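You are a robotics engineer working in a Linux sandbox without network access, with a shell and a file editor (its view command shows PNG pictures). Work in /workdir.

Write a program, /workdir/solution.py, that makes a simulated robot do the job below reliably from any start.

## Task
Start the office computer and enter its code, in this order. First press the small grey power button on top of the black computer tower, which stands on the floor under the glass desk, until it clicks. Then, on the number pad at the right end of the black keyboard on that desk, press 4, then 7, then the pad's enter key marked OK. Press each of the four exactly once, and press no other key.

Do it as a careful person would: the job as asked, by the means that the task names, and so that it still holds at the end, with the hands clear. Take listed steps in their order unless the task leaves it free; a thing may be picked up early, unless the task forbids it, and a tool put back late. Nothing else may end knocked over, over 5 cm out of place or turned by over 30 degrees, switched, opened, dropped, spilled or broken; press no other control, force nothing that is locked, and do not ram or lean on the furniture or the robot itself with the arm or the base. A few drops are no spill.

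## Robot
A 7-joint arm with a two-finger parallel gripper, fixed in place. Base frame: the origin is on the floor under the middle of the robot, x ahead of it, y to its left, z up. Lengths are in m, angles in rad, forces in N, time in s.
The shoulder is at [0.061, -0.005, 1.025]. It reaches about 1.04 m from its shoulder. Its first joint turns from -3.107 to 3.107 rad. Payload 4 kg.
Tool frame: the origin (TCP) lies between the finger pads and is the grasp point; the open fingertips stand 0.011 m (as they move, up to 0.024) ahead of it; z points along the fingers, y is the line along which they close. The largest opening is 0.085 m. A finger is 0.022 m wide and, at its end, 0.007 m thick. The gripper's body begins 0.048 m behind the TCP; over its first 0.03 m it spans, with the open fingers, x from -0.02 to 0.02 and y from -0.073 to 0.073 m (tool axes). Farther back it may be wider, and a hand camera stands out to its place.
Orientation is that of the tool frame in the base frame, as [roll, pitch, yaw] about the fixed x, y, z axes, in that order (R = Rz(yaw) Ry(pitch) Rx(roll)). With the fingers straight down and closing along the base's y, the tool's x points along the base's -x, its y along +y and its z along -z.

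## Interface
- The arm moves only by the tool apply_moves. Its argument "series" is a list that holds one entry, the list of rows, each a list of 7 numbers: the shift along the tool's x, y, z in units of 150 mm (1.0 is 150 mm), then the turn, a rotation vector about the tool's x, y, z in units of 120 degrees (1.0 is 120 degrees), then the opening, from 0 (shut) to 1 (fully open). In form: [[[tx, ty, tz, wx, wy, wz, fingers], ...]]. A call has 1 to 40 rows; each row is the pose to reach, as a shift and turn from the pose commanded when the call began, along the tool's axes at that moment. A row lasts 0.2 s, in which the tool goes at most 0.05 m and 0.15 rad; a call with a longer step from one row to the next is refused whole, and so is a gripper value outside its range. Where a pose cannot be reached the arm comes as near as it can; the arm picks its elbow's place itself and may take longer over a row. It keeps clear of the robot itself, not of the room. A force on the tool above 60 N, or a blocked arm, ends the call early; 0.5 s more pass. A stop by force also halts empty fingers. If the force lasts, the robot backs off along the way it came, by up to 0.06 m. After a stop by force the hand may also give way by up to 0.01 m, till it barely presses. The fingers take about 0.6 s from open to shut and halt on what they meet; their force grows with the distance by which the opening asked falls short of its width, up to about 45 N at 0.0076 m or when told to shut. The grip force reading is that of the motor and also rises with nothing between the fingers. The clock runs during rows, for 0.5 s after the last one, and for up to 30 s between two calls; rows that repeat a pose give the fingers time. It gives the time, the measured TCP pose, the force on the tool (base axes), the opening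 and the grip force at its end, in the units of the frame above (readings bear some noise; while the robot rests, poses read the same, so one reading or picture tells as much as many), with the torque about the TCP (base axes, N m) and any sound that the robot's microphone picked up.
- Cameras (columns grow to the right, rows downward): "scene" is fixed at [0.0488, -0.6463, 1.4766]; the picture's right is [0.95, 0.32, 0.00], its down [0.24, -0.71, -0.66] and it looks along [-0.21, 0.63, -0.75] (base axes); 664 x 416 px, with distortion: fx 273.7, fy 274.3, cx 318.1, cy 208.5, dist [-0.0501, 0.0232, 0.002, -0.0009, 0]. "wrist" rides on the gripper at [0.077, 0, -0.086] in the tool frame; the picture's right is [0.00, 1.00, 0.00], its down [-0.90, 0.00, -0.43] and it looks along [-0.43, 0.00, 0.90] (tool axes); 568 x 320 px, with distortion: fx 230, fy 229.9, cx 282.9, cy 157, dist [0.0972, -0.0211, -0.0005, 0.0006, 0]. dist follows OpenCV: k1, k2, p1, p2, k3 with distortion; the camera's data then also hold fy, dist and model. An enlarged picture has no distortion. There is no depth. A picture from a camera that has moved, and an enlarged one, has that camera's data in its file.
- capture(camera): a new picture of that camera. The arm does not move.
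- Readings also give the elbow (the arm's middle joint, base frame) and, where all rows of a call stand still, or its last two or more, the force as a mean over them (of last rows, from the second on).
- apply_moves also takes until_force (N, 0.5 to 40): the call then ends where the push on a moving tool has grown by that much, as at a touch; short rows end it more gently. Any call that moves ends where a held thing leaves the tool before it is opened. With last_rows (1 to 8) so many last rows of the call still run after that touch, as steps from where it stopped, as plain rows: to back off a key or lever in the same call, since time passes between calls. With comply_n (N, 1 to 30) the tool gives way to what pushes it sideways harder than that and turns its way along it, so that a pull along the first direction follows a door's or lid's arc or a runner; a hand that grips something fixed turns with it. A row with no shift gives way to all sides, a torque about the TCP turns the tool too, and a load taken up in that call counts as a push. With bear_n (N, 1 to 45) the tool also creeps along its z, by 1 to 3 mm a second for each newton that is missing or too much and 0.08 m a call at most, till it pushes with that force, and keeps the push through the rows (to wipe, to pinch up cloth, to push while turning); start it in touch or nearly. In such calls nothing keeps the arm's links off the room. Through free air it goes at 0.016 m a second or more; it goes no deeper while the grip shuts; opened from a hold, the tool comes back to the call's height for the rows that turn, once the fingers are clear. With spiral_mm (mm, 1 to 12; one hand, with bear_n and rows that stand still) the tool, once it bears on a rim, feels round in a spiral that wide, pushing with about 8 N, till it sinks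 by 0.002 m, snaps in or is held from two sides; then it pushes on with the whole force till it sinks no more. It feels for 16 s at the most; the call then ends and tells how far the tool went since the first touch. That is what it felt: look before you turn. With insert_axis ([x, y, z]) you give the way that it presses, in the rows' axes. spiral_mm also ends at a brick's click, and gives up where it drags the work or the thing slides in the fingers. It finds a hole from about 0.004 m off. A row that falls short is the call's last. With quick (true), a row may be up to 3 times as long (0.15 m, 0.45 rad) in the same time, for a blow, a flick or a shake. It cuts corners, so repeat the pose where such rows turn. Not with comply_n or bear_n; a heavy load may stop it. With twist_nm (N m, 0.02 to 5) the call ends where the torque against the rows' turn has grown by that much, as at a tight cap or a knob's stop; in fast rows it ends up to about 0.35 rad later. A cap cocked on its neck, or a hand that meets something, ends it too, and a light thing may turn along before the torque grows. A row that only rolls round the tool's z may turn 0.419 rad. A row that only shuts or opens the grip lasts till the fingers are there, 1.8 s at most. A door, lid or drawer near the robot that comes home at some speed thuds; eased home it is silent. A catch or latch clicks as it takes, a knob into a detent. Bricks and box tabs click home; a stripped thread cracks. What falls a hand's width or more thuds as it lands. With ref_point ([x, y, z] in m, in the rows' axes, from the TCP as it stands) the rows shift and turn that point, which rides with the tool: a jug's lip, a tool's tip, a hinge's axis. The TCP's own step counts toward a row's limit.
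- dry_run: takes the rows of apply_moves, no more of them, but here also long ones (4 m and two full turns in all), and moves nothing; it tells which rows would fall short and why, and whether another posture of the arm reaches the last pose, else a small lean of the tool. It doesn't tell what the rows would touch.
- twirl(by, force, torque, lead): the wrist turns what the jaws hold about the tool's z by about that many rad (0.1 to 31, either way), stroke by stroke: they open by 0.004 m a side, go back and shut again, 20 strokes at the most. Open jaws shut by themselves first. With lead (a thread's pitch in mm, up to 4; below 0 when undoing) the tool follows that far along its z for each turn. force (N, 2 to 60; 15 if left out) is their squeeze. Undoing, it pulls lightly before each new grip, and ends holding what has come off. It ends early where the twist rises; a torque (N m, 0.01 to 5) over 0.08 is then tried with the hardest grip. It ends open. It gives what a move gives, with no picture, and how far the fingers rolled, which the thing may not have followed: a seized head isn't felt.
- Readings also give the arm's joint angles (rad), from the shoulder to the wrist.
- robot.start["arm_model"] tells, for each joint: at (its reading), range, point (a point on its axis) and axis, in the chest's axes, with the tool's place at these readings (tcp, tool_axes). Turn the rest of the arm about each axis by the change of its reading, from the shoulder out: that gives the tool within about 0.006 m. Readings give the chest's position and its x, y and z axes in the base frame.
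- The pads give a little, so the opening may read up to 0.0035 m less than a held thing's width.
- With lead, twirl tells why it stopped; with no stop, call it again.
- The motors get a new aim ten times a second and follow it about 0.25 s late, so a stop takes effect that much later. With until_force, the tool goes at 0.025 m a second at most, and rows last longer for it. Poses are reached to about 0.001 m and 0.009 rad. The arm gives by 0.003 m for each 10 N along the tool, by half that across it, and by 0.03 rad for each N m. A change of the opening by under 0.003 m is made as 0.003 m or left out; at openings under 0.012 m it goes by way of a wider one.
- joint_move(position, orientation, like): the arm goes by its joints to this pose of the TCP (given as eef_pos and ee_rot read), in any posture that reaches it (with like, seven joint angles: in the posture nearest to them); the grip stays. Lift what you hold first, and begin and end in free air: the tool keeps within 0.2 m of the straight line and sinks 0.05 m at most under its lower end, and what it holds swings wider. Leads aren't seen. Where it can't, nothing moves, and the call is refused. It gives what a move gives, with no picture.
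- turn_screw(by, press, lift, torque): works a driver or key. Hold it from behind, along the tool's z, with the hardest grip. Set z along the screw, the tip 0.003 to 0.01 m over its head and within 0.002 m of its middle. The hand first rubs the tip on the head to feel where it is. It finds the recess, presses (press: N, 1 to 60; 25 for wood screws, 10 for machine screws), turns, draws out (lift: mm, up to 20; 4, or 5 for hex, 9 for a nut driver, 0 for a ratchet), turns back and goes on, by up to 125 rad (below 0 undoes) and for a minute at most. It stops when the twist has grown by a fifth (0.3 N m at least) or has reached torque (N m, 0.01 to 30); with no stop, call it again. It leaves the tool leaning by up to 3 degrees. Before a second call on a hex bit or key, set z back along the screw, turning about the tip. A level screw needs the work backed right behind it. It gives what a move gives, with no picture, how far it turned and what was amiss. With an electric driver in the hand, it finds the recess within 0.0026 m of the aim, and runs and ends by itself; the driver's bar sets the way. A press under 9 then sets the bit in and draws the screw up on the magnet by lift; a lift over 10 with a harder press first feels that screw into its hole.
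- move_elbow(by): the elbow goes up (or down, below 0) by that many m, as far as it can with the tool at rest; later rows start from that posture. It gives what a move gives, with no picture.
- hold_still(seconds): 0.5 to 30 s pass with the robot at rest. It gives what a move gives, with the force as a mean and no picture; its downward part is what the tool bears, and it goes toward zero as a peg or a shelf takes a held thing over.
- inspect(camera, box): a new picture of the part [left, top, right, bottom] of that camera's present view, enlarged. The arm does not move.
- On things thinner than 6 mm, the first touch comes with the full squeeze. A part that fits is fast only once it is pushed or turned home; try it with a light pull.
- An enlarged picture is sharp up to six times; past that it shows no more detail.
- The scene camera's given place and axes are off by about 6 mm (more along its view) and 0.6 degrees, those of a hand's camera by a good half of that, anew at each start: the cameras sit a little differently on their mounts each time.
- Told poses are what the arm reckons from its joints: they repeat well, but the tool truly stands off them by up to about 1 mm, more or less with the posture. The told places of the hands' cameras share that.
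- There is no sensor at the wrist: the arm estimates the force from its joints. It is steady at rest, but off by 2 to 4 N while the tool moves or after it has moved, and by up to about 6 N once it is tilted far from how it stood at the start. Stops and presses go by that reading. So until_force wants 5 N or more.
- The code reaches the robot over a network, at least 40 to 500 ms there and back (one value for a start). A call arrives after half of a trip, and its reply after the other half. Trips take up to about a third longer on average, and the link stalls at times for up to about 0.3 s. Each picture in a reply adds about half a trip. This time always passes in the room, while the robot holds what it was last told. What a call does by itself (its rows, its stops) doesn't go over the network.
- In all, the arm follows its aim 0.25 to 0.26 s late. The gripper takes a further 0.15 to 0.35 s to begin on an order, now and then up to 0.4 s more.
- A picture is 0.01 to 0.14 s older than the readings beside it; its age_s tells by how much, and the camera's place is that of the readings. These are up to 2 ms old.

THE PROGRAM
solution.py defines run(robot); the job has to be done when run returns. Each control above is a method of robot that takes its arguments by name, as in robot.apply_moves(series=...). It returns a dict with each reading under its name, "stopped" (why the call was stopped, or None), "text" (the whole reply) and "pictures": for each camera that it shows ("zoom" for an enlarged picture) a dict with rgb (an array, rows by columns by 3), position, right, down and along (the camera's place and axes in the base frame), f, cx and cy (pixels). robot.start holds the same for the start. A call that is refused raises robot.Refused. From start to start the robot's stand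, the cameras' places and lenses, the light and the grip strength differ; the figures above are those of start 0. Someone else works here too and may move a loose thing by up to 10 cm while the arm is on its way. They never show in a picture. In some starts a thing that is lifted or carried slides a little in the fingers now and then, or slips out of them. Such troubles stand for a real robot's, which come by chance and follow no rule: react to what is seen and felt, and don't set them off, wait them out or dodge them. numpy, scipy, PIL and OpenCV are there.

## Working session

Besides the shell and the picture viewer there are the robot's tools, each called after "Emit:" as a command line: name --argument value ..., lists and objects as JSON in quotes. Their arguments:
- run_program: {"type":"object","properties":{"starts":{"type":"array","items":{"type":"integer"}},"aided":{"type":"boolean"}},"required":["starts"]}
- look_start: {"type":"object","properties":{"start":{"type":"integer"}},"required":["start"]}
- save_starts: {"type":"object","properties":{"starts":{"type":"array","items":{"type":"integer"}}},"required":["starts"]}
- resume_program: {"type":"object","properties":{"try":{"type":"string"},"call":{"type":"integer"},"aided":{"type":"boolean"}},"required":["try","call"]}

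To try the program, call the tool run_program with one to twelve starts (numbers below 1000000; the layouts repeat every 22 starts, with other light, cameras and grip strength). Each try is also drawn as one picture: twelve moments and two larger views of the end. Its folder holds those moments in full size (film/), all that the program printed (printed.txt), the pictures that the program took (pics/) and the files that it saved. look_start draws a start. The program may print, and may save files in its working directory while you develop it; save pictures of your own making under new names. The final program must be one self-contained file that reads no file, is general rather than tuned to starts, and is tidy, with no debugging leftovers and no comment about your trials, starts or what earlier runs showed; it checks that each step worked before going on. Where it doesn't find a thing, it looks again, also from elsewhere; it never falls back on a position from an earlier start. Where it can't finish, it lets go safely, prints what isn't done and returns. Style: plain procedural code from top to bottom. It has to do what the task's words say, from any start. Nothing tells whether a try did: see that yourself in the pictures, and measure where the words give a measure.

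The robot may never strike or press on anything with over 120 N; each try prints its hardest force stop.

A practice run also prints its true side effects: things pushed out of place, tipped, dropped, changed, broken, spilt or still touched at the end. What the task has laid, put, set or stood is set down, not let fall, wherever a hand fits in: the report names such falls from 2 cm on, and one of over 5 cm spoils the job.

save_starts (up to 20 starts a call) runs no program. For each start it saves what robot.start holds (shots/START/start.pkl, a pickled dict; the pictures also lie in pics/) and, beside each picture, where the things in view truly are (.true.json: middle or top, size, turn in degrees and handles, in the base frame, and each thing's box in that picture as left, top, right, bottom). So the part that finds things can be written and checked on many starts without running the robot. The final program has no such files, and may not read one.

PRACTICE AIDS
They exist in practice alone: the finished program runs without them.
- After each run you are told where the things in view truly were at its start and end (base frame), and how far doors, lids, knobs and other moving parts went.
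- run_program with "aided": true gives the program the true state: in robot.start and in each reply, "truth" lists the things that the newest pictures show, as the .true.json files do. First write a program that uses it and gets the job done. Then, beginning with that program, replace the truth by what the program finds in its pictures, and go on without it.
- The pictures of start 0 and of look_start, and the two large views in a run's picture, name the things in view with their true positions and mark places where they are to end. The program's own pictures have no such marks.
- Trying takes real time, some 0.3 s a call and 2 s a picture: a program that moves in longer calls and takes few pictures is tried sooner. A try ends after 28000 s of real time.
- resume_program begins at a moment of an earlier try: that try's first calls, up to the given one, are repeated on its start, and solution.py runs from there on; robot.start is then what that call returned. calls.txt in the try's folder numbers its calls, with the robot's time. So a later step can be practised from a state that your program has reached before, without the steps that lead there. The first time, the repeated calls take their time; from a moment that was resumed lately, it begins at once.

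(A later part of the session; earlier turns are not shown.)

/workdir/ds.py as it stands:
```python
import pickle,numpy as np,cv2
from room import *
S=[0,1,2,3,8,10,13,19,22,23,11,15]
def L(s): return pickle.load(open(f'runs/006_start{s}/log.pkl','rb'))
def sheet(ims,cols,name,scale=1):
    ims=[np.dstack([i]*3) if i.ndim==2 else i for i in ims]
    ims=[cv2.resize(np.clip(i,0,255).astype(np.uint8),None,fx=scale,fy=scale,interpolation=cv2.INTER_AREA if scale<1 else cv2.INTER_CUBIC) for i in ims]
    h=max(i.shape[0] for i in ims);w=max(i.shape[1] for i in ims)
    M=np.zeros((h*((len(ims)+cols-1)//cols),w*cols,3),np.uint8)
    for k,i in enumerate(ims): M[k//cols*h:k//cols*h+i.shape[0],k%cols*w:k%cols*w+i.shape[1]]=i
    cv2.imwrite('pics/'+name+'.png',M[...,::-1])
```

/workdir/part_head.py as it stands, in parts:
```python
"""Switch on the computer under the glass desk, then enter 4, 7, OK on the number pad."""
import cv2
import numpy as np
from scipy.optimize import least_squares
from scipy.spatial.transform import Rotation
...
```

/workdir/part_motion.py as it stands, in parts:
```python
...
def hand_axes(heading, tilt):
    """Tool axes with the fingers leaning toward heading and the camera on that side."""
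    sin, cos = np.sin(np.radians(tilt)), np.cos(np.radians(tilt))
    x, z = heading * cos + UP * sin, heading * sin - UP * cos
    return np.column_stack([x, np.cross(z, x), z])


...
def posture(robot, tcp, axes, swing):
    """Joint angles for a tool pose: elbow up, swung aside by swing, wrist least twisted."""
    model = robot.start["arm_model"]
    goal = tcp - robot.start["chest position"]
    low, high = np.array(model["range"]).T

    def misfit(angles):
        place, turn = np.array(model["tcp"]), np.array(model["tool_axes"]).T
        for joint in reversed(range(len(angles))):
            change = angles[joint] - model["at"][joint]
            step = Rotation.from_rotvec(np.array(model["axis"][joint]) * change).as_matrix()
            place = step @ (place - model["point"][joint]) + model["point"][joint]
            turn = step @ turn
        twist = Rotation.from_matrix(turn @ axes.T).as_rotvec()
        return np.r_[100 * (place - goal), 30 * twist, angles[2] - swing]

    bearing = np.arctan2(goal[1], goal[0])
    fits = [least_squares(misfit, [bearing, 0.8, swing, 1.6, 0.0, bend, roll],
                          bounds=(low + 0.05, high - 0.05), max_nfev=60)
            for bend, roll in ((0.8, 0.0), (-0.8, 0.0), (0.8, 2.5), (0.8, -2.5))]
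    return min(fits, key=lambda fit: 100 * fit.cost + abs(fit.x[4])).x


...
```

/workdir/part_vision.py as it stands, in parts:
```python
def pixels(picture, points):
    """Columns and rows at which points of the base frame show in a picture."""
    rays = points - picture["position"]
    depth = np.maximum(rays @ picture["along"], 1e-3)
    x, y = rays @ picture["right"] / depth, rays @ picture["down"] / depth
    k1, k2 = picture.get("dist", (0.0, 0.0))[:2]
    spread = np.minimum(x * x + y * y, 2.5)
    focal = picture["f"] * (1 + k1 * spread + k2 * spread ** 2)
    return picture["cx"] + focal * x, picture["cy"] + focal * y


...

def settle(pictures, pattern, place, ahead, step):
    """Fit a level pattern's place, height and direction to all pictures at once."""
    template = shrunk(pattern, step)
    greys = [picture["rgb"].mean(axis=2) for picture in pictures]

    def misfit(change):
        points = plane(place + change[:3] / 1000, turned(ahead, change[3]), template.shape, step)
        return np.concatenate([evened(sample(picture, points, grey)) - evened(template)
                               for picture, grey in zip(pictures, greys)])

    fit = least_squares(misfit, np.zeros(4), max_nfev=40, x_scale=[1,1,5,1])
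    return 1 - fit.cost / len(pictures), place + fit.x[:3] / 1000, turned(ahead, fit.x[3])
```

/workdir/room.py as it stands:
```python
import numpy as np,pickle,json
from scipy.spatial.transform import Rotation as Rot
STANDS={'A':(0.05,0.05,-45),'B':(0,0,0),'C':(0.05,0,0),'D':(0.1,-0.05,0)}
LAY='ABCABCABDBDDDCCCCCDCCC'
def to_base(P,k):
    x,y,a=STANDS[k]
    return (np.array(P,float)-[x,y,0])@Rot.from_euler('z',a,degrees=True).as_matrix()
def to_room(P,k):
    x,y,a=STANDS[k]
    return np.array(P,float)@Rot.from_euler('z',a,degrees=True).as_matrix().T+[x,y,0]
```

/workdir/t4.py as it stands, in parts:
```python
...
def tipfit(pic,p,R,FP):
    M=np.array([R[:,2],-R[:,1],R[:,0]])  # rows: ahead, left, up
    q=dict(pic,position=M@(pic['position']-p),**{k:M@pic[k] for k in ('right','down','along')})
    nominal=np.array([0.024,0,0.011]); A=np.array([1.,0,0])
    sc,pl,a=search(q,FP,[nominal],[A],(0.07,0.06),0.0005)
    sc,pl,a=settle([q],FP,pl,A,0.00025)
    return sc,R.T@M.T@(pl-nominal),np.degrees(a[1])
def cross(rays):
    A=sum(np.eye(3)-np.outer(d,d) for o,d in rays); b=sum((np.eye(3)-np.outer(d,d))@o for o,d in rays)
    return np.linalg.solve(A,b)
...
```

```bash
cd /workdir; cp solution.py collector.py; cat > solution.py <<'E'
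"""Switch on the computer under the glass desk, then enter 4, 7, OK on the number pad.

Everything is found with the wrist camera and pressed with the lower edge of the shut fingertips.
"""
from itertools import product

import cv2
import numpy as np
from scipy.ndimage import map_coordinates
from scipy.optimize import least_squares
from scipy.spatial.transform import Rotation

CODE = ("4", "7", "OK")
AHEAD = np.array([1.0, 0.0, 0.0])
UP = np.array([0.0, 0.0, 1.0])

TIP = np.array([-0.011, 0.0, 0.024])        # lower edge of the shut fingertips, tool frame
TIP_TOP = np.array([0.011, 0.0, 0.0215])    # their upper edge, which the camera sees
CAMERA = np.array([0.077, 0.0, -0.086])     # wrist camera, tool frame
CAMERA_TILT = 25.5                          # hand tilt at which that camera looks straight down
ARM_GIVE = 0.0003                           # m per N

LOOKOUT = 1.09                              # a height well above desks and chairs
STATIONS = (0.25, -0.25, 0.0, 0.5, -0.5)    # viewpoints along the desk, to the robot's left
HOVER = 0.01                                # gap under the fingertips before a press
PRESS_FORCES = (8, 16, 30)                  # the next is used only if there was no click

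FINE = 10                                   # pixels per mm of the drawn patterns
KEY_ROWS = (("0", "", "", "C"), ("1", "2", "3", "OK"), ("4", "5", "6", ""), ("7", "8", "9", ""))
KEY_PITCH = (18.67, 20.5)                   # mm across and along the number pad
DIGIT_SIZE = (6.8, 9.2)                     # mm
LABEL_SIZES = {"1": (4.5, 9.2), "C": (8.7, 9.3), "OK": (10.1, 5.0)}


# Moving

def turned(direction, degrees):
    return Rotation.from_euler("z", degrees, degrees=True).apply(direction)


def hand_axes(heading, tilt):
    """Tool axes with the fingers leaning toward heading and the camera on that side."""
    sin, cos = np.sin(np.radians(tilt)), np.cos(np.radians(tilt))
    x, z = heading * cos + UP * sin, heading * sin - UP * cos
    return np.column_stack([x, np.cross(z, x), z])


def tool_pose(reading):
    return np.array(reading["eef_pos"]), Rotation.from_euler("xyz", reading["ee_rot"]).as_matrix()


def posture(robot, tcp, axes, swing):
    """Joint angles for a tool pose: elbow up, swung aside by swing, wrist least twisted."""
    model = robot.start["arm_model"]
    goal = tcp - robot.start["chest position"]
    low, high = np.array(model["range"]).T

    def misfit(angles):
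        place, turn = np.array(model["tcp"]), np.array(model["tool_axes"]).T
        for joint in reversed(range(len(angles))):
            change = angles[joint] - model["at"][joint]
            step = Rotation.from_rotvec(np.array(model["axis"][joint]) * change).as_matrix()
            place = step @ (place - model["point"][joint]) + model["point"][joint]
            turn = step @ turn
        twist = Rotation.from_matrix(turn @ axes.T).as_rotvec()
        return np.r_[100 * (place - goal), 30 * twist, angles[2] - swing]

    bearing = np.arctan2(goal[1], goal[0])
    fits = [least_squares(misfit, [bearing, 0.8, swing, 1.6, 0.0, bend, roll],
                          bounds=(low + 0.05, high - 0.05), max_nfev=60)
            for bend, roll in ((0.8, 0.0), (-0.8, 0.0), (0.8, 2.5), (0.8, -2.5))]
    return min(fits, key=lambda fit: 100 * fit.cost + abs(fit.x[4])).x


def try_move(robot, place, axes, point=TIP, swing=0.0):
    """Bring a point of the tool to place. Gives the reading, or None if the arm has no way."""
    tcp = place - axes @ point
    orientation = Rotation.from_matrix(axes).as_euler("xyz").tolist()
    for extra in (0.0, -0.2, 0.2):
        angles = posture(robot, tcp, axes, swing + extra).tolist()
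        try:
            reading = robot.joint_move(position=tcp.tolist(), orientation=orientation, like=angles)
        except robot.Refused:
            print("refused", np.round(place, 3), extra)  #DBG
            continue
        if reading["stopped"] or np.linalg.norm(tool_pose(reading)[0] - tcp) > 0.004:
            raise RuntimeError("the arm was held up on its way")
        return reading
    return None


def move(robot, place, axes, point=TIP, swing=0.0):
    reading = try_move(robot, place, axes, point, swing)
    if reading is None:
        raise RuntimeError("a pose is out of the arm's reach")
    return reading


def upright_rows(axes, heights):
    """Rows that take the shut hand straight up or down through heights."""
    return [[*(axes.T @ UP * height / 0.15).tolist(), 0, 0, 0, 0] for height in heights]


def rise(robot):
    """Lift the hand straight up into free air and shut the fingers."""
    tcp, axes = tool_pose(robot.hold_still(seconds=0.5))
    lift = max(LOOKOUT - tcp[2], 0.0)
    heights = np.minimum(np.arange(0.03, lift + 0.2, 0.03), lift)
    reading = robot.apply_moves(series=[upright_rows(axes, heights)])
    if reading["stopped"] or reading["gripper_width"] > 0.005:
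        raise RuntimeError("the hand could not be lifted and shut")


def tap(robot, axes, force):
    """From the hover, push straight down and back off at once. Tells whether it clicked."""
    depth = HOVER + 0.004 + force * ARM_GIVE
    heights = [*np.linspace(0.0, -depth, 8)[1:], -depth, 0.015]
    reading = robot.apply_moves(series=[upright_rows(axes, heights)], until_force=force, last_rows=1)
    print("tap", force, reading.get("heard"), reading["stopped"], np.round(tool_pose(reading)[0] + axes @ TIP, 4))  #DBG
    return "click" in str(reading.get("heard"))


# Seeing

def capture(robot):
    return robot.capture(camera="wrist")["pictures"]["wrist"]


def pixels(picture, points):
    """Columns and rows at which points of the base frame show in a picture."""
    rays = points - picture["position"]
    depth = np.maximum(rays @ picture["along"], 1e-3)
    x, y = rays @ picture["right"] / depth, rays @ picture["down"] / depth
    k1, k2 = picture.get("dist", (0.0, 0.0))[:2]
    spread = np.minimum(x * x + y * y, 2.5)
    focal = picture["f"] * (1 + k1 * spread + k2 * spread ** 2)
    return picture["cx"] + focal * x, picture["cy"] + focal * y


def zoom(robot, picture, point, factor):
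    """Enlarge the part of the present view, shown by picture, that lies round a point."""
    full = np.array(picture["rgb"].shape[1::-1])
    size = full / factor
    corner = np.clip(pixels(picture, point) - size / 2, 0, full - size)
    box = [int(limit) for limit in (*corner, *(corner + size))]
    return robot.inspect(camera="wrist", box=box)["pictures"]["zoom"]


def plane(middle, ahead, shape, step):
    """A level grid of points round middle, laid out like a picture whose top is ahead."""
    rows, columns = (step * (np.arange(count) - (count - 1) / 2) for count in shape)
    return middle + columns[:, None] * np.cross(ahead, UP) - rows[:, None, None] * ahead


def grey(picture):
    return picture["rgb"].mean(axis=2)


def sample(picture, image, points):
    """The values that an image made from picture has at points; 0 outside of it."""
    return map_coordinates(image, pixels(picture, points)[::-1], order=1)


def evened(image):
    """An image as a unit vector without its mean; the product of two is their likeness."""
    image = image - image.mean()
    return image.ravel() / (np.linalg.norm(image) + 1e-6)


def shrunk(pattern, step):
    """A drawn pattern as a camera would show it with pixels of step metres."""
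    scale = 1 / (1000 * step * FINE)
    small = cv2.resize(pattern, None, fx=scale, fy=scale, interpolation=cv2.INTER_AREA)
    return cv2.GaussianBlur(small, (0, 0), 0.8)


def locate(picture, pattern, heights, aheads):
    """Find a level pattern in an enlarged picture: its likeness, middle and direction.

    All given heights and directions are tried, and the best match is then fitted freely.
    The pattern's size in the picture tells its height.
    """
    image = grey(picture)
    step = len(pattern) / FINE / 1000 / 50
    coarse, fine = shrunk(pattern, step), shrunk(pattern, step / 3)
    x = (image.shape[1] / 2 - picture["cx"]) / picture["f"]
    y = (image.shape[0] / 2 - picture["cy"]) / picture["f"]
    ray = picture["along"] + x * picture["right"] + y * picture["down"]
    matches = []
    for height, ahead in product(heights, aheads):
        depth = (height - picture["position"][2]) / ray[2]
        side = int(1.2 * depth * image.shape[1] / picture["f"] / step)
        points = plane(picture["position"] + depth * ray, ahead, (side, side), step)
        grain = 8 * (np.indices((side, side)).sum(axis=0) % 2)  # keeps blank areas from matching
        view = np.float32(sample(picture, image, points) + grain)
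        _, score, _, (left, top) = cv2.minMaxLoc(cv2.matchTemplate(view, coarse, cv2.TM_CCOEFF_NORMED))
        covered = points[top:top + coarse.shape[0], left:left + coarse.shape[1]]
        matches.append((score, covered.mean(axis=(0, 1)), ahead))
    _, middle, ahead = max(matches, key=lambda match: match[0])

    def misfit(change):
        points = plane(middle + change[:3] / 1000, turned(ahead, change[3]), fine.shape, step / 3)
        return evened(sample(picture, image, points)) - evened(fine)

    fit = least_squares(misfit, np.zeros(4), max_nfev=40)
    print("  locate %.2f" % (1 - fit.cost), np.round(middle + fit.x[:3] / 1000, 4))  #DBG
    return 1 - fit.cost, middle + fit.x[:3] / 1000, turned(ahead, fit.x[3])


# What the things look like; millimetres from a pattern's middle, x to the right and y upward

def blank(width, height, level=0.0):
    return np.full((height * FINE, width * FINE), level, np.float32)


def box(canvas, x, y, width, height):
    """The part of a canvas that a box covers."""
    left = round(canvas.shape[1] / 2 + (x - width / 2) * FINE)
    top = round(canvas.shape[0] / 2 - (y + height / 2) * FINE)
    return canvas[top:top + round(height * FINE), left:left + round(width * FINE)]


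def write(area, text):
    """Fill an area with bold white text."""
    ink = np.zeros((200, 400), np.uint8)
    cv2.putText(ink, text, (30, 150), cv2.FONT_HERSHEY_SIMPLEX, 4, 255, 20)
    left, top, width, height = cv2.boundingRect(ink)
    letters = cv2.resize(ink[top:top + height, left:left + width], area.shape[::-1])
    area[:] = np.maximum(area, letters / 255)


def finger_pattern():
    """The shut fingertips against the floor: black flanks, grey pads, a dark slit."""
    canvas = blank(36, 40, 1.0)
    box(canvas, 0, -14.65, 23.5, 10.7)[:] = 0.0
    box(canvas, 0, -10, 11.3, 20)[:] = 0.4
    box(canvas, 0, -10, 1.6, 20)[:] = 0.0
    return canvas


def button_pattern():
    canvas = blank(40, 40)
    box(canvas, 0, 0, 19.5, 19.5)[:] = 0.25
    write(box(canvas, 0, 0, 14, 7), "ON")
    return canvas


def label_pattern(label):
    canvas = blank(14, 14, 0.15)
    if label:
        write(box(canvas, 0, 0, *LABEL_SIZES.get(label, DIGIT_SIZE)), label)
    return canvas


def key_layout():
    """Each key of the number pad's lower four rows, as label, x and y."""
    return [(label, (column - 1.5) * KEY_PITCH[0], (row - 1.5) * KEY_PITCH[1])
            for row, labels in enumerate(KEY_ROWS) for column, label in enumerate(labels)]


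def keypad_pattern():
    canvas = blank(74, 82)
    for label, x, y in key_layout():
        box(canvas, x, y, 14, 14)[:] = label_pattern(label)
    return canvas


# The desk

def sight_edge(robot, viewpoint, facing, spread):
    """Look for the green edge of the glass top, within spread degrees of square to facing.

    Gives the direction across the edge and how far the sight line advances per metre of drop.
    """
    if not try_move(robot, viewpoint, hand_axes(-facing, 0), CAMERA):
        return None
    picture = capture(robot)
    rgb = cv2.GaussianBlur(np.float32(picture["rgb"]), (0, 0), 1.0)
    green = cv2.morphologyEx(rgb[..., 1] - rgb[..., 0], cv2.MORPH_TOPHAT, np.ones((9, 9), np.uint8))
    points = plane(viewpoint - UP, facing, (500, 500), 0.005)
    rays = points[sample(picture, green, points) > 6] - viewpoint
    lines = []
    for angle in np.arange(-spread, spread + 0.1, 0.5):
        inward = turned(facing, angle)
        votes, limits = np.histogram(rays @ inward, bins=np.arange(-0.3, 1.2, 0.005))
        votes = np.convolve(votes, [0.5, 1, 1, 1, 0.5], "same")
        lines.append((votes.max(), inward, limits[votes.argmax()] + 0.0025))
    votes, inward, slope = max(lines, key=lambda line: line[0])
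    print("  edge", votes, np.round(inward, 3), round(slope, 3))  #DBG
    return (inward, slope) if votes > 350 else None


def find_desk(robot):
    """The point of the desk top's front edge nearest to the robot, and the direction inward."""
    for bearing, side in product((0, 40, -40), STATIONS[:2]):
        facing = turned(AHEAD, bearing)
        viewpoint = 0.38 * facing + (LOOKOUT + 0.1) * UP
        first = sight_edge(robot, viewpoint, facing, 60)
        if not first:
            continue
        inward, slope = first
        rough = viewpoint @ inward + 0.4 * slope
        station = side * np.cross(UP, inward) + LOOKOUT * UP
        near = sight_edge(robot, station + (rough - 0.05) * inward, inward, 3)
        far = near and sight_edge(robot, station + (rough - 0.19) * inward, inward, 3)
        if far and 0.25 < far[1] - near[1] < 0.7:
            drop = 0.14 / (far[1] - near[1])
            return (rough - 0.05 + drop * near[1]) * inward + (LOOKOUT - drop) * UP, far[0]
    raise RuntimeError("the glass desk was not found")


# The power button

def find_button(robot, edge, inward):
    """Look under the desk from in front of it, at one station after another."""
    left = np.cross(UP, inward)
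    for side in STATIONS:
        station = edge * [1, 1, 0] + side * left
        if not try_move(robot, station - 0.2 * inward + LOOKOUT * UP, hand_axes(-inward, 0), CAMERA):
            continue
        overview = capture(robot)
        for aside in (0.0, 0.3, -0.3):
            aim = station + aside * left + 0.07 * inward + edge[2] / 2 * UP
            score, button, _ = locate(zoom(robot, overview, aim, 4), button_pattern(),
                                      np.arange(0.15, edge[2] - 0.1, 0.05),
                                      [turned(inward, angle) for angle in (-15, 0, 15)])
            if score > 0.82:
                return button
    raise RuntimeError("the power button was not found")


def lane_is_free(robot, mouth, inward):
    """Tell whether bare floor shows in front of the tower, from above both sides of the way."""
    floor = plane(mouth - 0.16 * inward, inward, (56, 36), 0.005)
    for side in (0.09, -0.09):
        viewpoint = mouth - 0.1 * inward + side * np.cross(UP, inward) + LOOKOUT * UP
        move(robot, viewpoint, hand_axes(-inward, 0), CAMERA)
        picture = capture(robot)
        view = sample(picture, grey(picture), floor)
        print("  lane", np.round(np.percentile(view, [0, 5, 50]) / np.percentile(view, 90), 2))  #DBG
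        if np.percentile(view, 5) < 0.4 * np.percentile(view, 90):
            return False
    return True


def sight_tip(robot, reading):
    """TIP as the camera reckons it, or None. Aiming with it cancels the camera's mounting error."""
    tcp, axes = tool_pose(reading)
    picture = dict(zoom(robot, capture(robot), tcp + axes @ TIP_TOP, 3))
    lay = np.array([[0, 0, 1], [0, -1, 0], [1, 0, 0]])  # tool axes turned so the fingers lie level
    picture["position"] = picture["position"] - tcp
    for name in ("position", "right", "down", "along"):
        picture[name] = lay @ axes.T @ picture[name]
    score, place, _ = locate(picture, finger_pattern(), TIP_TOP[0] + np.arange(-3, 4) * 0.003, [AHEAD])
    error = lay.T @ place - TIP_TOP
    return TIP + error if score > 0.88 and np.linalg.norm(error) < 0.02 else None


def sight_button(robot, guess, inward):
    """The power button's top as seen from close by, or None."""
    overview = capture(robot)
    for factor in (4, 1.5):
        score, button, _ = locate(zoom(robot, overview, guess, factor), button_pattern(),
                                  guess[2] + np.arange(-5, 6) * 0.01,
                                  [turned(inward, angle) for angle in (-15, 0, 15)])
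        if score > 0.82 and np.linalg.norm(button - guess) < 0.08:
            return button
    return None


def press_button(robot, button, edge, inward, todo):
    """Go down in front of the desk, press the button and come back up the same way.

    Gives the sighted fingertip, or None if nothing was pressed for want of a clear sight.
    """
    depth = (button - edge) @ inward
    mouth = button * [1, 1, 0] - depth * inward
    if edge[2] - button[2] - depth < 0.2:
        raise RuntimeError("the power button lies too far under the desk")
    if not lane_is_free(robot, mouth, inward):
        raise RuntimeError("the way down to the tower is blocked")
    swing = 0.15 * np.sign(np.cross(inward, button)[2])
    trail = []

    def advance(place, tilt, swing):
        pose = (place, hand_axes(inward, tilt), TIP, swing)
        reading = move(robot, *pose)
        trail.append(pose)
        return reading

    try:
        advance(mouth - 0.15 * inward + (edge[2] + 0.25) * UP, 10, 0.0)
        advance(mouth - 0.16 * inward + edge[2] * UP, 18, 0.0)
        tip = sight_tip(robot, advance(mouth - 0.15 * inward + (button[2] + 0.125) * UP, 18, 0.7 * swing))
        reading = advance(mouth + min(depth - 0.14, -0.05) * inward + (button[2] + 0.055) * UP, 30, swing)
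        tip = sight_tip(robot, reading) if tip is None else tip
        button = sight_button(robot, button, inward)
        for force in PRESS_FORCES:
            if tip is None or button is None:
                return None
            advance(button - 0.05 * inward + 0.035 * UP, 45, swing)
            button = sight_button(robot, button, inward)
            if button is None:
                return None
            move(robot, button + HOVER * UP, hand_axes(inward, 45), tip, swing)
            if tap(robot, hand_axes(inward, 45), force):
                todo.pop(0)
                return tip
        raise RuntimeError("the power button did not click")
    finally:
        for pose in reversed(trail):
            move(robot, *pose)


def start_computer(robot, edge, inward, todo):
    """Press the power button. Gives the sighted fingertip for the keys."""
    for _ in range(3):
        tip = press_button(robot, find_button(robot, edge, inward), edge, inward, todo)
        if tip is not None:
            return tip
    raise RuntimeError("the power button or the fingertips could not be made out from close by")


# The number pad

def find_keypad(robot, edge, inward):
    """Look down on the desk, at one station after another: the pad's middle and direction."""
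    left = np.cross(UP, inward)
    for depth, side in product((0.13, 0.04), STATIONS):
        station = edge - side * left + depth * inward
        if not try_move(robot, station + 0.4 * UP, hand_axes(inward, CAMERA_TILT), CAMERA):
            continue
        overview = capture(robot)
        for aside in (0.0, 0.25, -0.25):
            picture = zoom(robot, overview, station + aside * left + 0.08 * inward, 2)
            score, middle, ahead = locate(picture, keypad_pattern(), edge[2] + np.arange(4) * 0.015,
                                          [turned(inward, angle) for angle in range(-30, 31, 5)])
            if score > 0.72:
                move(robot, middle - 0.045 * ahead + 0.3 * UP, hand_axes(ahead, CAMERA_TILT), CAMERA)
                return middle, ahead
    raise RuntimeError("the number pad was not found")


def read_key(picture, key, ahead):
    """The label that fits the key's top best."""
    step = 0.0004
    patterns = {label: shrunk(label_pattern(label), step) for label, _, _ in key_layout() if label}
    view = evened(sample(picture, grey(picture), plane(key, ahead, patterns["OK"].shape, step)))
    print("  read", sorted([(round(float(view @ evened(p)), 2), l) for l, p in patterns.items()])[-2:])  #DBG
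    return max(patterns, key=lambda label: view @ evened(patterns[label]))


def hover_over_key(robot, keypad, label, tip):
    """Take a close look at the pad and bring the fingertips over one key.

    Gives the pad as now seen, or None if it isn't there or moved in the meantime.
    """
    middle, ahead = keypad
    axes = hand_axes(ahead, CAMERA_TILT)
    move(robot, middle - 0.045 * ahead + 0.18 * UP, axes, CAMERA)
    before = capture(robot)
    picture = zoom(robot, before, middle, 2)
    score, middle, ahead = locate(picture, keypad_pattern(), middle[2] + np.arange(-3, 4) * 0.006,
                                  [turned(ahead, angle) for angle in (-4, 0, 4)])
    right = np.cross(ahead, UP)
    x, y = next((x / 1000, y / 1000) for name, x, y in key_layout() if name == label)
    key = middle + x * right + y * ahead
    if score < 0.72 or read_key(picture, key, ahead) != label:
        return None
    move(robot, key + HOVER * UP, hand_axes(ahead, CAMERA_TILT), tip)
    beyond_fingers = plane(middle - 0.025 * right + (y + 0.031) * ahead, ahead, (24, 120), 0.001)
    then, now = (evened(sample(view, grey(view), beyond_fingers)) for view in (before, capture(robot)))
    print("  same %.2f" % (then @ now), label, np.round(key + hand_axes(ahead, CAMERA_TILT) @ (TIP - tip), 4))  #DBG
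    return (middle, ahead) if then @ now > 0.75 else None


def press_key(robot, keypad, label, tip, edge, inward):
    """Press one key once, finding the pad anew if it has moved. Gives the pad as last seen."""
    forces = list(PRESS_FORCES)
    for _ in range(6):
        keypad = hover_over_key(robot, keypad, label, tip)
        if keypad is None:
            rise(robot)
            keypad = find_keypad(robot, edge, inward)
        elif tap(robot, hand_axes(keypad[1], CAMERA_TILT), forces.pop(0)):
            return keypad
        elif not forces:
            raise RuntimeError(f"key {label} did not click")
    raise RuntimeError(f"key {label} could not be made out")


def enter_code(robot, tip, edge, inward, todo):
    keypad = find_keypad(robot, edge, inward)
    try:
        for label in CODE:
            keypad = press_key(robot, keypad, label, tip, edge, inward)
            todo.pop(0)
    finally:
        rise(robot)


def run(robot):
    todo = ["power button", *CODE]
    try:
        rise(robot)
        edge, inward = find_desk(robot)
        print("desk", np.round(edge, 3), np.round(inward, 3))  #DBG
        tip = start_computer(robot, edge, inward, todo)
        enter_code(robot, tip, edge, inward, todo)
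    except (RuntimeError, robot.Refused) as reason:
        print(f"Stopped: {reason}. Not pressed: {', '.join(todo) or 'none'}.")
    else:
        print("Pressed the power button, 4, 7 and OK; each clicked.")
E
cat > t7.py <<'E'
from ds import *
import time,re,io,contextlib
src=''.join(l for l in open('solution.py') if '#DBG' not in l); exec(src)
def toolpose(d,i):
    st=d['start']; p,R=tool_pose(st); w=st['pictures']['wrist']; A=np.array([w['right'],w['down'],w['along']])
    pic=d[i]; Bm=np.array([pic['right'],pic['down'],pic['along']])
    Rt=Bm.T@A@R; return pic['position']-Rt@R.T@(w['position']-p),Rt
r=lambda x:np.round(x*1000).astype(int)
for s in S:
    d=L(s); n=d['n']; B=d['B']; l=np.cross(UP,n); out=[]; t=time.time(); F=np.array([n,l,UP])
    for i in range(3):
        sc,pl,a=locate(d[f'tile{i}'],button_pattern(),np.arange(0.15,0.65,0.05),[turned(n,g) for g in (-15,0,15)])
        out.append('%.2f %s'%(sc,r(F@(pl-B)) if sc>0.8 else ''))
    t1=time.time()-t
    K4=to_base([.729,-.318,.771],LAY[s%22]); C=K4-0.028*l-0.01*n
    for i in range(3):
        sc,pl,a=locate(d[f'ktile{i}'],keypad_pattern(),0.745+np.arange(4)*0.015,[turned(n,g) for g in range(-30,31,5)])
        out.append('%.2f %s'%(sc,r(F@(pl-C)) if sc>0.7 else ''))
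    tips=[]
    for tag in ('pad2','pad3'):
        p,R=toolpose(d,tag); zoom=lambda *a:d[tag]; capture=lambda r:None
        tips.append(sight_tip(None,{'eef_pos':p,'ee_rot':Rotation.from_matrix(R).as_euler('xyz')}))
    tip=tips[0]
    sc,pl,a=locate(d['btn5'],button_pattern(),B[2]+0.004+np.arange(-5,6)*0.01,[turned(n,g) for g in (-15,0,15)])
    out.append('| btn %.2f %s'%(sc,np.round(F@(pl-B-toolpose(d,'btn5')[1]@(tip-TIP))*1000,1)))
    sc,m,a=locate(d['closez'],keypad_pattern(),C[2]+0.003+np.arange(-3,4)*0.006,[turned(n,g) for g in (-5,-1+2,3+2)])
    rt=np.cross(a,UP); keys={k:m+x/1000*rt+y/1000*a for k,x,y in key_layout()}
    out.append('key %.2f %s'%(sc,np.round(F@(keys['4']-K4-toolpose(d,'closez')[1]@(tip-TIP))*1000,1)))
    out.append(','.join(read_key(d['closez'],keys[k],a) for k in CODE))
    same=[]
    for sh in (0*a,0.002*a,0.002*rt,0.01867*rt,-0.0205*a):
        P=plane(m-0.025*rt+(0.03075+0.031)*a,a,(24,120),0.001)
        same.append(evened(sample(d['close'],grey(d['close']),P+sh))@evened(sample(d['hover'],grey(d['hover']),P)))
    mouth=B*[1,1,0]-0.094*n; lane=[]
    for w in ('wall0','wall1'):
        v=sample(d[w],grey(d[w]),plane(mouth-0.16*n,n,(56,36),0.005)); lane.append(np.percentile(v,5)/np.percentile(v,90))
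    print(s,*out,np.round(same,2),np.round(lane,2),'%.1f %.1fs'%(t1,time.time()-t))
E
python t7.py
```

```text
0 0.95 [4 0 3] 0.60  0.60  0.43  0.73 [-4 -3 -7] 0.38  | btn 0.93 [0.7 0.6 1.7] key 0.86 [1.1 0.6 3.2] 4,7,OK [0.82 0.6  0.82 0.39 0.62] [0. 0.] 3.3 5.6s
1 0.92 [-4  8 -1] 0.55  0.58  0.43  0.69  0.32  | btn 0.92 [ 0.7 -0.3  0.2] key 0.82 [0.  0.6 1.3] 4,7,OK [0.82 0.59 0.63 0.38 0.69] [0. 0.] 3.2 5.5s
2 0.94 [  8   2 -11] 0.58  0.60  0.42  0.71 [ 0 -1 -8] 0.29  | btn 0.92 [ 1.4  1.1 -1. ] key 0.81 [0.3 1.3 0.9] 4,7,OK [0.85 0.6  0.59 0.41 0.61] [0. 0.] 3.3 5.5s
3 0.94 [-2  4 -1] 0.56  0.58  0.39  0.73 [ 0 -2 -4] 0.37  | btn 0.94 [ 0.8  1.  -1.7] key 0.84 [1.1 1.  0.9] 4,7,OK [0.72 0.51 0.58 0.3  0.61] [0. 0.] 3.3 5.6s
8 0.96 [ 6  5 -1] 0.95 [ 6  6 -1] 0.59  0.45  0.69  0.41  | btn 0.94 [ 0.7 -0.1  0.1] key 0.86 [0.3 0.3 1.2] 4,7,OK [0.9  0.64 0.75 0.43 0.65] [0. 0.] 3.3 5.8s
10 0.93 [-4  2  7] 0.93 [-5  2 10] 0.61  0.47  0.70  0.43  | btn 0.95 [ 1.  -0.1  0.5] key 0.88 [0.6 0.6 2.1] 4,7,OK [0.81 0.57 0.64 0.41 0.68] [0. 0.] 3.3 5.6s
13 0.92 [ 9 -2  1] 0.56  0.57  0.45  0.69  0.34  | btn 0.93 [ 1.  -0.2 -0.2] key 0.83 [-0.3 -0.2  0.6] 4,7,OK [0.92 0.65 0.78 0.44 0.69] [0. 0.] 3.3 5.5s
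19 0.93 [-6 -2  2] 0.57  0.58  0.45  0.75 [ 1 -2 -2] 0.33  | btn 0.94 [-0.2  0.4 -0.7] key 0.87 [-0.1  2.   1. ] 4,7,OK [0.78 0.59 0.58 0.38 0.7 ] [0. 0.] 3.1 5.2s
22 0.93 [ 1  2 -3] 0.56  0.60  0.45  0.75 [ -2  -3 -10] 0.38  | btn 0.95 [0.7 0.2 1.1] key 0.88 [1.1 0.4 1.7] 4,7,OK [0.93 0.77 0.84 0.44 0.71] [0. 0.] 3.2 5.2s
23 0.93 [-2 -1  2] 0.59  0.57  0.45  0.71 [ 1 -3 -2] 0.33  | btn 0.93 [ 0.8  0.6 -1. ] key 0.84 [0.6 1.7 0.9] 4,7,OK [0.78 0.59 0.57 0.38 0.69] [0. 0.] 3.3 5.6s
11 0.93 [-1  4  9] 0.94 [0 4 6] 0.61  0.47  0.64  0.43  | btn 0.95 [1.4 0.8 0.7] key 0.84 [0.7 0.5 0.7] 4,7,OK [0.8  0.57 0.72 0.41 0.69] [0. 0.] 3.2 5.3s
15 0.94 [0 5 0] 0.62  0.61  0.43  0.70  0.32  | btn 0.93 [ 1.6  0.  -0.2] key 0.83 [0.1 1.  1.2] 4,7,OK [0.86 0.59 0.62 0.4  0.65] [0. 0.] 3.1 5.4s
```

```bash
cd /workdir; cat > t8.py <<'E'
from ds import *
src=''.join(l for l in open('solution.py') if '#DBG' not in l); exec(src)
ims=[];fl=[]
def letters(p):
    g=np.float32(grey(p))
    return cv2.GaussianBlur(cv2.morphologyEx(g,cv2.MORPH_TOPHAT,np.ones((9,9),np.uint8)),(0,0),1.2)
for s in S:
    d=L(s); n=d['n']; B=d['B']; l=np.cross(UP,n)
    K4=to_base([.729,-.318,.771],LAY[s%22]); C=K4-0.028*l-0.01*n
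    sc,m,a=locate(d['closez'],keypad_pattern(),[C[2]],[n]); rt=np.cross(a,UP)
    P=plane(m-0.025*rt+(0.03075+0.031)*a,a,(24,120),0.001)
    P2=plane(m-0.025*rt+(0.03075+0.031)*a,a,(96,480),0.00025)
    ims.append(np.vstack([sample(d[k],grey(d[k]),P2) for k in ('close','hover')]))
    A,Bb=letters(d['close']),letters(d['hover'])
    same=[evened(sample(d['close'],A,P+sh))@evened(sample(d['hover'],Bb,P)) for sh in (0*a,0.001*a,-0.001*a,0.001*rt,-0.001*rt,0.003*a,0.003*rt,0.01867*rt,-0.01867*rt,-0.0205*a,-0.041*a)]
    mouth=B*[1,1,0]-0.094*n; lane=[]
    for w in ('wall0','wall1'):
        v=sample(d[w],grey(d[w]),plane(mouth-0.14*n,n,(48,36),0.005)); lane.append(np.percentile(v,5)/np.percentile(v,90)); fl.append(v)
    print(s,np.round(same,2),np.round(lane,2))
sheet(ims,3,'a',1); sheet(fl,12,'b',3)
E
python t8.py
```

```text
0 [0.88 0.79 0.81 0.96 0.71 0.37 0.74 0.38 0.54 0.61 0.31] [0.87 0.84]
1 [0.85 0.76 0.77 0.79 0.78 0.39 0.52 0.37 0.48 0.68 0.37] [0.87 0.  ]
2 [0.91 0.76 0.91 0.78 0.93 0.36 0.5  0.43 0.5  0.61 0.28] [0.89 0.85]
3 [0.8  0.76 0.69 0.82 0.68 0.43 0.59 0.32 0.47 0.62 0.29] [0.84 0.81]
8 [0.94 0.85 0.85 0.95 0.8  0.41 0.68 0.42 0.56 0.66 0.34] [0.86 0.88]
10 [0.85 0.73 0.83 0.8  0.78 0.32 0.53 0.42 0.49 0.68 0.36] [0.83 0.81]
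13 [0.94 0.82 0.88 0.92 0.83 0.34 0.63 0.42 0.54 0.68 0.39] [0.87 0.86]
19 [0.81 0.75 0.71 0.72 0.79 0.39 0.46 0.37 0.47 0.69 0.41] [0.89 0.88]
22 [0.94 0.89 0.84 0.95 0.83 0.52 0.71 0.45 0.59 0.71 0.41] [0.84 0.85]
23 [0.83 0.78 0.72 0.73 0.82 0.44 0.44 0.38 0.47 0.69 0.4 ] [0.86 0.87]
11 [0.83 0.73 0.78 0.84 0.72 0.37 0.6  0.41 0.49 0.69 0.38] [0.82 0.81]
15 [0.9  0.81 0.81 0.78 0.91 0.39 0.52 0.41 0.47 0.65 0.35] [0.87 0.85]
```

View /workdir/pics/a.png

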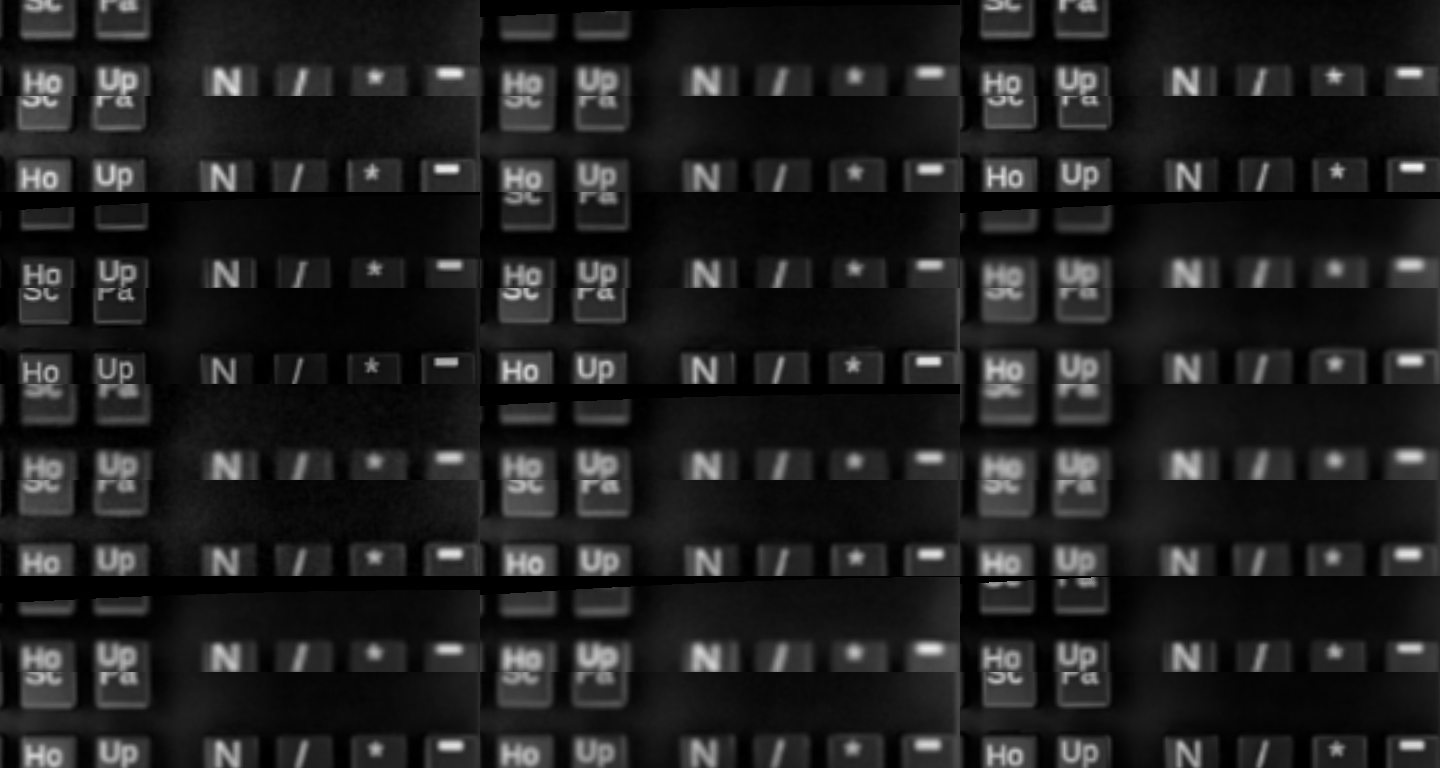

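View /workdir/pics/b.png

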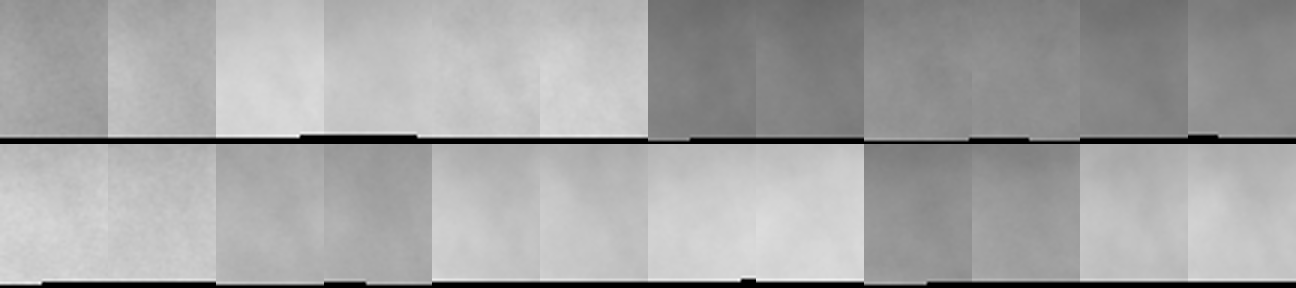

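```bash
cd /workdir; python - <<'E'
s=open('solution.py').read()
def rep(a,b):
    global s
    assert s.count(a)==1,(s.count(a),a)
    s=s.replace(a,b)
rep('''def locate(picture, pattern, heights, aheads):''','''def best_match(picture, image, template, points):
    """Where on a grid of points the image is most like a template: likeness and middle."""
    grain = 8 * (np.indices(points.shape[:2]).sum(axis=0) % 2)  # keeps blank areas from matching
    view = np.float32(sample(picture, image, points) + grain)
    scores = cv2.matchTemplate(view, np.float32(template), cv2.TM_CCOEFF_NORMED)
    _, score, _, (left, top) = cv2.minMaxLoc(scores)
    return score, points[top:top + template.shape[0], left:left + template.shape[1]].mean(axis=(0, 1))


def locate(picture, pattern, heights, aheads):''')
rep('''        grain = 8 * (np.indices((side, side)).sum(axis=0) % 2)  # keeps blank areas from matching
        view = np.float32(sample(picture, image, points) + grain)
        _, score, _, (left, top) = cv2.minMaxLoc(cv2.matchTemplate(view, coarse, cv2.TM_CCOEFF_NORMED))
        covered = points[top:top + coarse.shape[0], left:left + coarse.shape[1]]
        matches.append((score, covered.mean(axis=(0, 1)), ahead))
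''','''        matches.append((*best_match(picture, image, coarse, points), ahead))
''')
rep('''    beyond_fingers = plane(middle - 0.025 * right + (y + 0.031) * ahead, ahead, (24, 120), 0.001)
    then, now = (evened(sample(view, grey(view), beyond_fingers)) for view in (before, capture(robot)))
    print("  same %.2f" % (then @ now), label, np.round(key + hand_axes(ahead, CAMERA_TILT) @ (TIP - tip), 4))  #DBG
    return (middle, ahead) if then @ now > 0.75 else None
''','''    print("  aim", label, np.round(key + hand_axes(ahead, CAMERA_TILT) @ (TIP - tip), 4))  #DBG
    beside_fingers = key - 0.05 * right + 0.012 * ahead
    return (middle, ahead) if has_stayed(before, capture(robot), beside_fingers, ahead) else None
''')
rep('''def hover_over_key(''','''def has_stayed(before, after, middle, ahead):
    """Tell whether the keys round middle lie in the same place in two pictures."""
    keys = sample(before, grey(before), plane(middle, ahead, (36, 60), 0.001))
    score, place = best_match(after, grey(after), keys, plane(middle, ahead, (240, 260), 0.001))
    print("  same %.2f" % score, np.round(1000 * (place - middle), 1))  #DBG
    return score > 0.6 and np.linalg.norm(place - middle) < 0.003


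def hover_over_key(''')
rep('plane(mouth - 0.16 * inward, inward, (56, 36), 0.005)','plane(mouth - 0.115 * inward, inward, (38, 36), 0.005)')
rep('viewpoint = mouth - 0.1 * inward + side','viewpoint = mouth - 0.12 * inward + side')
rep('0.0215])    #','0.022])     #')
rep('depth = HOVER + 0.004 +','depth = HOVER + 0.005 +')
rep('''            if score > 0.72:
                move(''','''            if score > 0.6:
                move(''')
rep('''        tip = sight_tip(robot, advance(mouth - 0.15 * inward + (button[2] + 0.125) * UP, 18, 0.7 * swing))
        reading = advance(mouth + min(depth - 0.14, -0.05) * inward + (button[2] + 0.055) * UP, 30, swing)
        tip = sight_tip(robot, reading) if tip is None else tip
''','''        advance(mouth - 0.15 * inward + (button[2] + 0.125) * UP, 18, 0.7 * swing)
        reading = advance(mouth + min(depth - 0.14, -0.05) * inward + (button[2] + 0.055) * UP, 30, swing)
        tip = sight_tip(robot, reading)
''')
rep('''            advance(button - 0.05''','''            print("  tip", np.round(1000 * (tip - TIP), 1))  #DBG
            advance(button - 0.05''')
open('solution.py','w').write(s)
E
cat > t9.py <<'E'
from ds import *
src=''.join(l for l in open('solution.py') if '#DBG' not in l or 'same' in l); exec(src)
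for s in S:
    d=L(s); n=d['n']; l=np.cross(UP,n)
    K7=to_base([.749,-.318,.771],LAY[s%22]); a=turned(n,-1); rt=np.cross(a,UP)
    print(s,has_stayed(d['close'],d['hover'],K7-0.05*rt+0.012*a,a),[has_stayed(d['close'],dict(d['hover'],position=d['hover']['position']+sh),K7-0.05*rt+0.012*a,a) for sh in ([0.0205*a] if s<3 else [])])
E
python t9.py
```

```text
  same 0.90 [ 0.   1.4 -0. ]
  same 0.92 [15.1 16.  -0. ]
0 True [np.False_]
  same 0.92 [-1.  0. -0.]
  same 0.91 [19.  -0.3 -0. ]
1 True [np.False_]
  same 0.91 [ 4.  -0.1 -0. ]
  same 0.90 [24.  -0.4 -0. ]
2 False [np.False_]
  same 0.85 [-0.  0. -0.]
3 True []
  same 0.88 [-1.  0. -0.]
8 True []
  same 0.92 [-3.  -0.9 -0. ]
10 False []
  same 0.90 [ 0.  1. -0.]
13 True []
  same 0.92 [-2. -1. -0.]
19 True []
  same 0.93 [ 2.9  4.2 -0. ]
22 False []
  same 0.90 [-3.  -0.9 -0. ]
23 False []
  same 0.92 [ 0.  1. -0.]
11 True []
  same 0.91 [-1. -1. -0.]
15 True []
```

```bash
cd /workdir; cat > t9.py <<'E'
from ds import *
src=''.join(l for l in open('solution.py') if '#DBG' not in l or 'same' in l); exec(src)
for s in S:
    d=L(s); n=d['n']; l=np.cross(UP,n)
    sc,m,a=locate(d['closez'],keypad_pattern(),[0.771],[n]); rt=np.cross(a,UP)
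    K7=m-0.028*rt+0.03075*a
    has_stayed(d['close'],d['hover'],K7-0.05*rt+0.012*a,a)
E
python t9.py
```

```text
  same 0.92 [-0.7  0.7  0. ]
  same 0.91 [0. 0. 0.]
  same 0.89 [ 1. -1. -0.]
  same 0.85 [ 0. -0.  0.]
  same 0.89 [0. 1. 0.]
  same 0.92 [ 1. -0. -0.]
  same 0.91 [ 0.  1. -0.]
  same 0.91 [-0. -1.  0.]
  same 0.92 [-0.7  0.7  0. ]
  same 0.91 [-0.  0. -0.]
  same 0.92 [0. 1. 0.]
  same 0.91 [-0. -1.  0.]
```

Emit:
run_program --starts '[24]'

```text
start 24: the program ran to its end; ended at 115 s after 57 calls; force stops 0; side effects: none; picture: runs/007_start24/film.png
truly, at the start (base frame, m): computer power key middle [0.59, 0.29, 0.373], slid to -0.0 (shut 0.0, open 0.002); keypad four key middle [0.679, -0.318, 0.768], slid to -0.0 (shut 0.0, open 0.002); keypad seven key middle [0.699, -0.318, 0.768], slid to -0.0 (shut 0.0, open 0.002); keypad enter key middle [0.657, -0.373, 0.768], slid to -0.0 (shut 0.0, open 0.002); payment slip middle [0.593, -0.498, 0.75], its own corners [[0.504, -0.402, 0.75], [0.504, -0.594, 0.751], [0.682, -0.594, 0.75], [0.682, -0.402, 0.75]], 100% lying open; keypad clear key middle [0.637, -0.373, 0.768], slid to -0.0 (shut 0.0, open 0.002); keypad zero key middle [0.638, -0.317, 0.768], slid to -0.0 (shut 0.0, open 0.002); keypad three key middle [0.658, -0.355, 0.768], slid to -0.0 (shut 0.0, open 0.002); keypad two key middle [0.658, -0.336, 0.768], slid to -0.0 (shut 0.0, open 0.002)
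truly, at the end (base frame, m): computer power key middle [0.59, 0.29, 0.373], slid to -0.0 (shut 0.0, open 0.002); keypad four key middle [0.679, -0.318, 0.768], slid to -0.0 (shut 0.0, open 0.002); keypad seven key middle [0.699, -0.318, 0.768], slid to -0.0 (shut 0.0, open 0.002); keypad enter key middle [0.657, -0.373, 0.768], slid to -0.0 (shut 0.0, open 0.002); keypad three key middle [0.658, -0.355, 0.768], slid to -0.0 (shut 0.0, open 0.002); keypad clear key middle [0.637, -0.373, 0.768], slid to -0.0 (shut 0.0, open 0.002); keypad six key middle [0.678, -0.355, 0.768], slid to -0.0 (shut 0.0, open 0.002); keypad two key middle [0.658, -0.336, 0.768], slid to -0.0 (shut 0.0, open 0.002); keypad five key middle [0.679, -0.336, 0.768], slid to -0.0 (shut 0.0, open 0.002); keypad nine key middle [0.699, -0.355, 0.768], slid to -0.0 (shut 0.0, open 0.002); keypad eight key middle [0.699, -0.337, 0.768], slid to -0.0 (shut 0.0, open 0.002); keypad one key middle [0.658, -0.317, 0.768], slid to -0.0 (shut 0.0, open 0.002); keypad zero key middle [0.638, -0.317, 0.768], slid to -0.0 (shut 0.0, open 0.002); wide return key middle [0.681, -0.214, 0.768], slid to -0.0 (shut 0.0, open 0.002); computer mouse middle [0.765, -0.502, 0.77], turned 172.0 degrees; payment slip middle [0.593, -0.498, 0.75], its own corners [[0.504, -0.402, 0.75], [0.504, -0.594, 0.751], [0.682, -0.594, 0.75], [0.682, -0.402, 0.75]], 100% lying open
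truly, parts that move: computer power key slides from 0 (shut) to 2 (open) mm: -0 at the start, -0 to -0 on the way, -0 at the end; keypad four key slides from 0 (shut) to 2 (open) mm: -0 at the start, -0 to -0 on the way, -0 at the end; keypad seven key slides from 0 (shut) to 2 (open) mm: -0 at the start, -0 to -0 on the way, -0 at the end; keypad enter key slides from 0 (shut) to 2 (open) mm: -0 at the start, -0 to -0 on the way, -0 at the end; keypad clear key slides from 0 (shut) to 2 (open) mm: -0 at the start, -0 to -0 on the way, -0 at the end; keypad zero key slides from 0 (shut) to 2 (open) mm: -0 at the start, -0 to -0 on the way, -0 at the end; keypad three key slides from 0 (shut) to 2 (open) mm: -0 at the start, -0 to -0 on the way, -0 at the end; keypad two key slides from 0 (shut) to 2 (open) mm: -0 at the start, -0 to -0 on the way, -0 at the end
  edge 1139.0 [1. 0. 0.] 0.253
  edge 936.0 [1. 0. 0.] 0.178
  edge 1511.5 [1. 0. 0.] 0.583
desk [0.492 0.    0.744] [1. 0. 0.]
  locate 0.94 [0.5905 0.2955 0.3696]
  lane [0.82 0.86 0.95]
  lane [0.82 0.85 0.95]
  locate 0.97 [ 0.0207 -0.0026  0.0109]
  locate 0.92 [0.5923 0.2866 0.3736]
  tip [-0.1  2.6 -1.3]
  locate 0.93 [0.5906 0.2872 0.3746]
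tap 8 click None [0.5919 0.2896 0.4045]
  locate 0.89 [ 0.6684 -0.3487  0.774 ]
  locate 0.85 [ 0.6684 -0.348   0.7728]
  read [(0.73, '1'), (0.81, '4')]
  aim 4 [ 0.6798 -0.3176  0.7717]
  same 0.91 [-0. -0.  0.]
tap 8 click None [ 0.6797 -0.3168  0.7965]
  locate 0.85 [ 0.6685 -0.3481  0.7722]
  read [(0.67, '2'), (0.94, '7')]
  aim 7 [ 0.7005 -0.3181  0.7711]
  same 0.90 [ 0.  1. -0.]
tap 8 click None [ 0.7001 -0.3179  0.7964]
  locate 0.85 [ 0.6685 -0.3481  0.7724]
  read [(0.42, '4'), (0.95, 'OK')]
  aim OK [ 0.6584 -0.3733  0.7713]
  same 0.94 [-0. -0. -0.]
tap 8 click None [ 0.658  -0.3731  0.7962]
Pressed the power button, 4, 7 and OK; each clicked.
```

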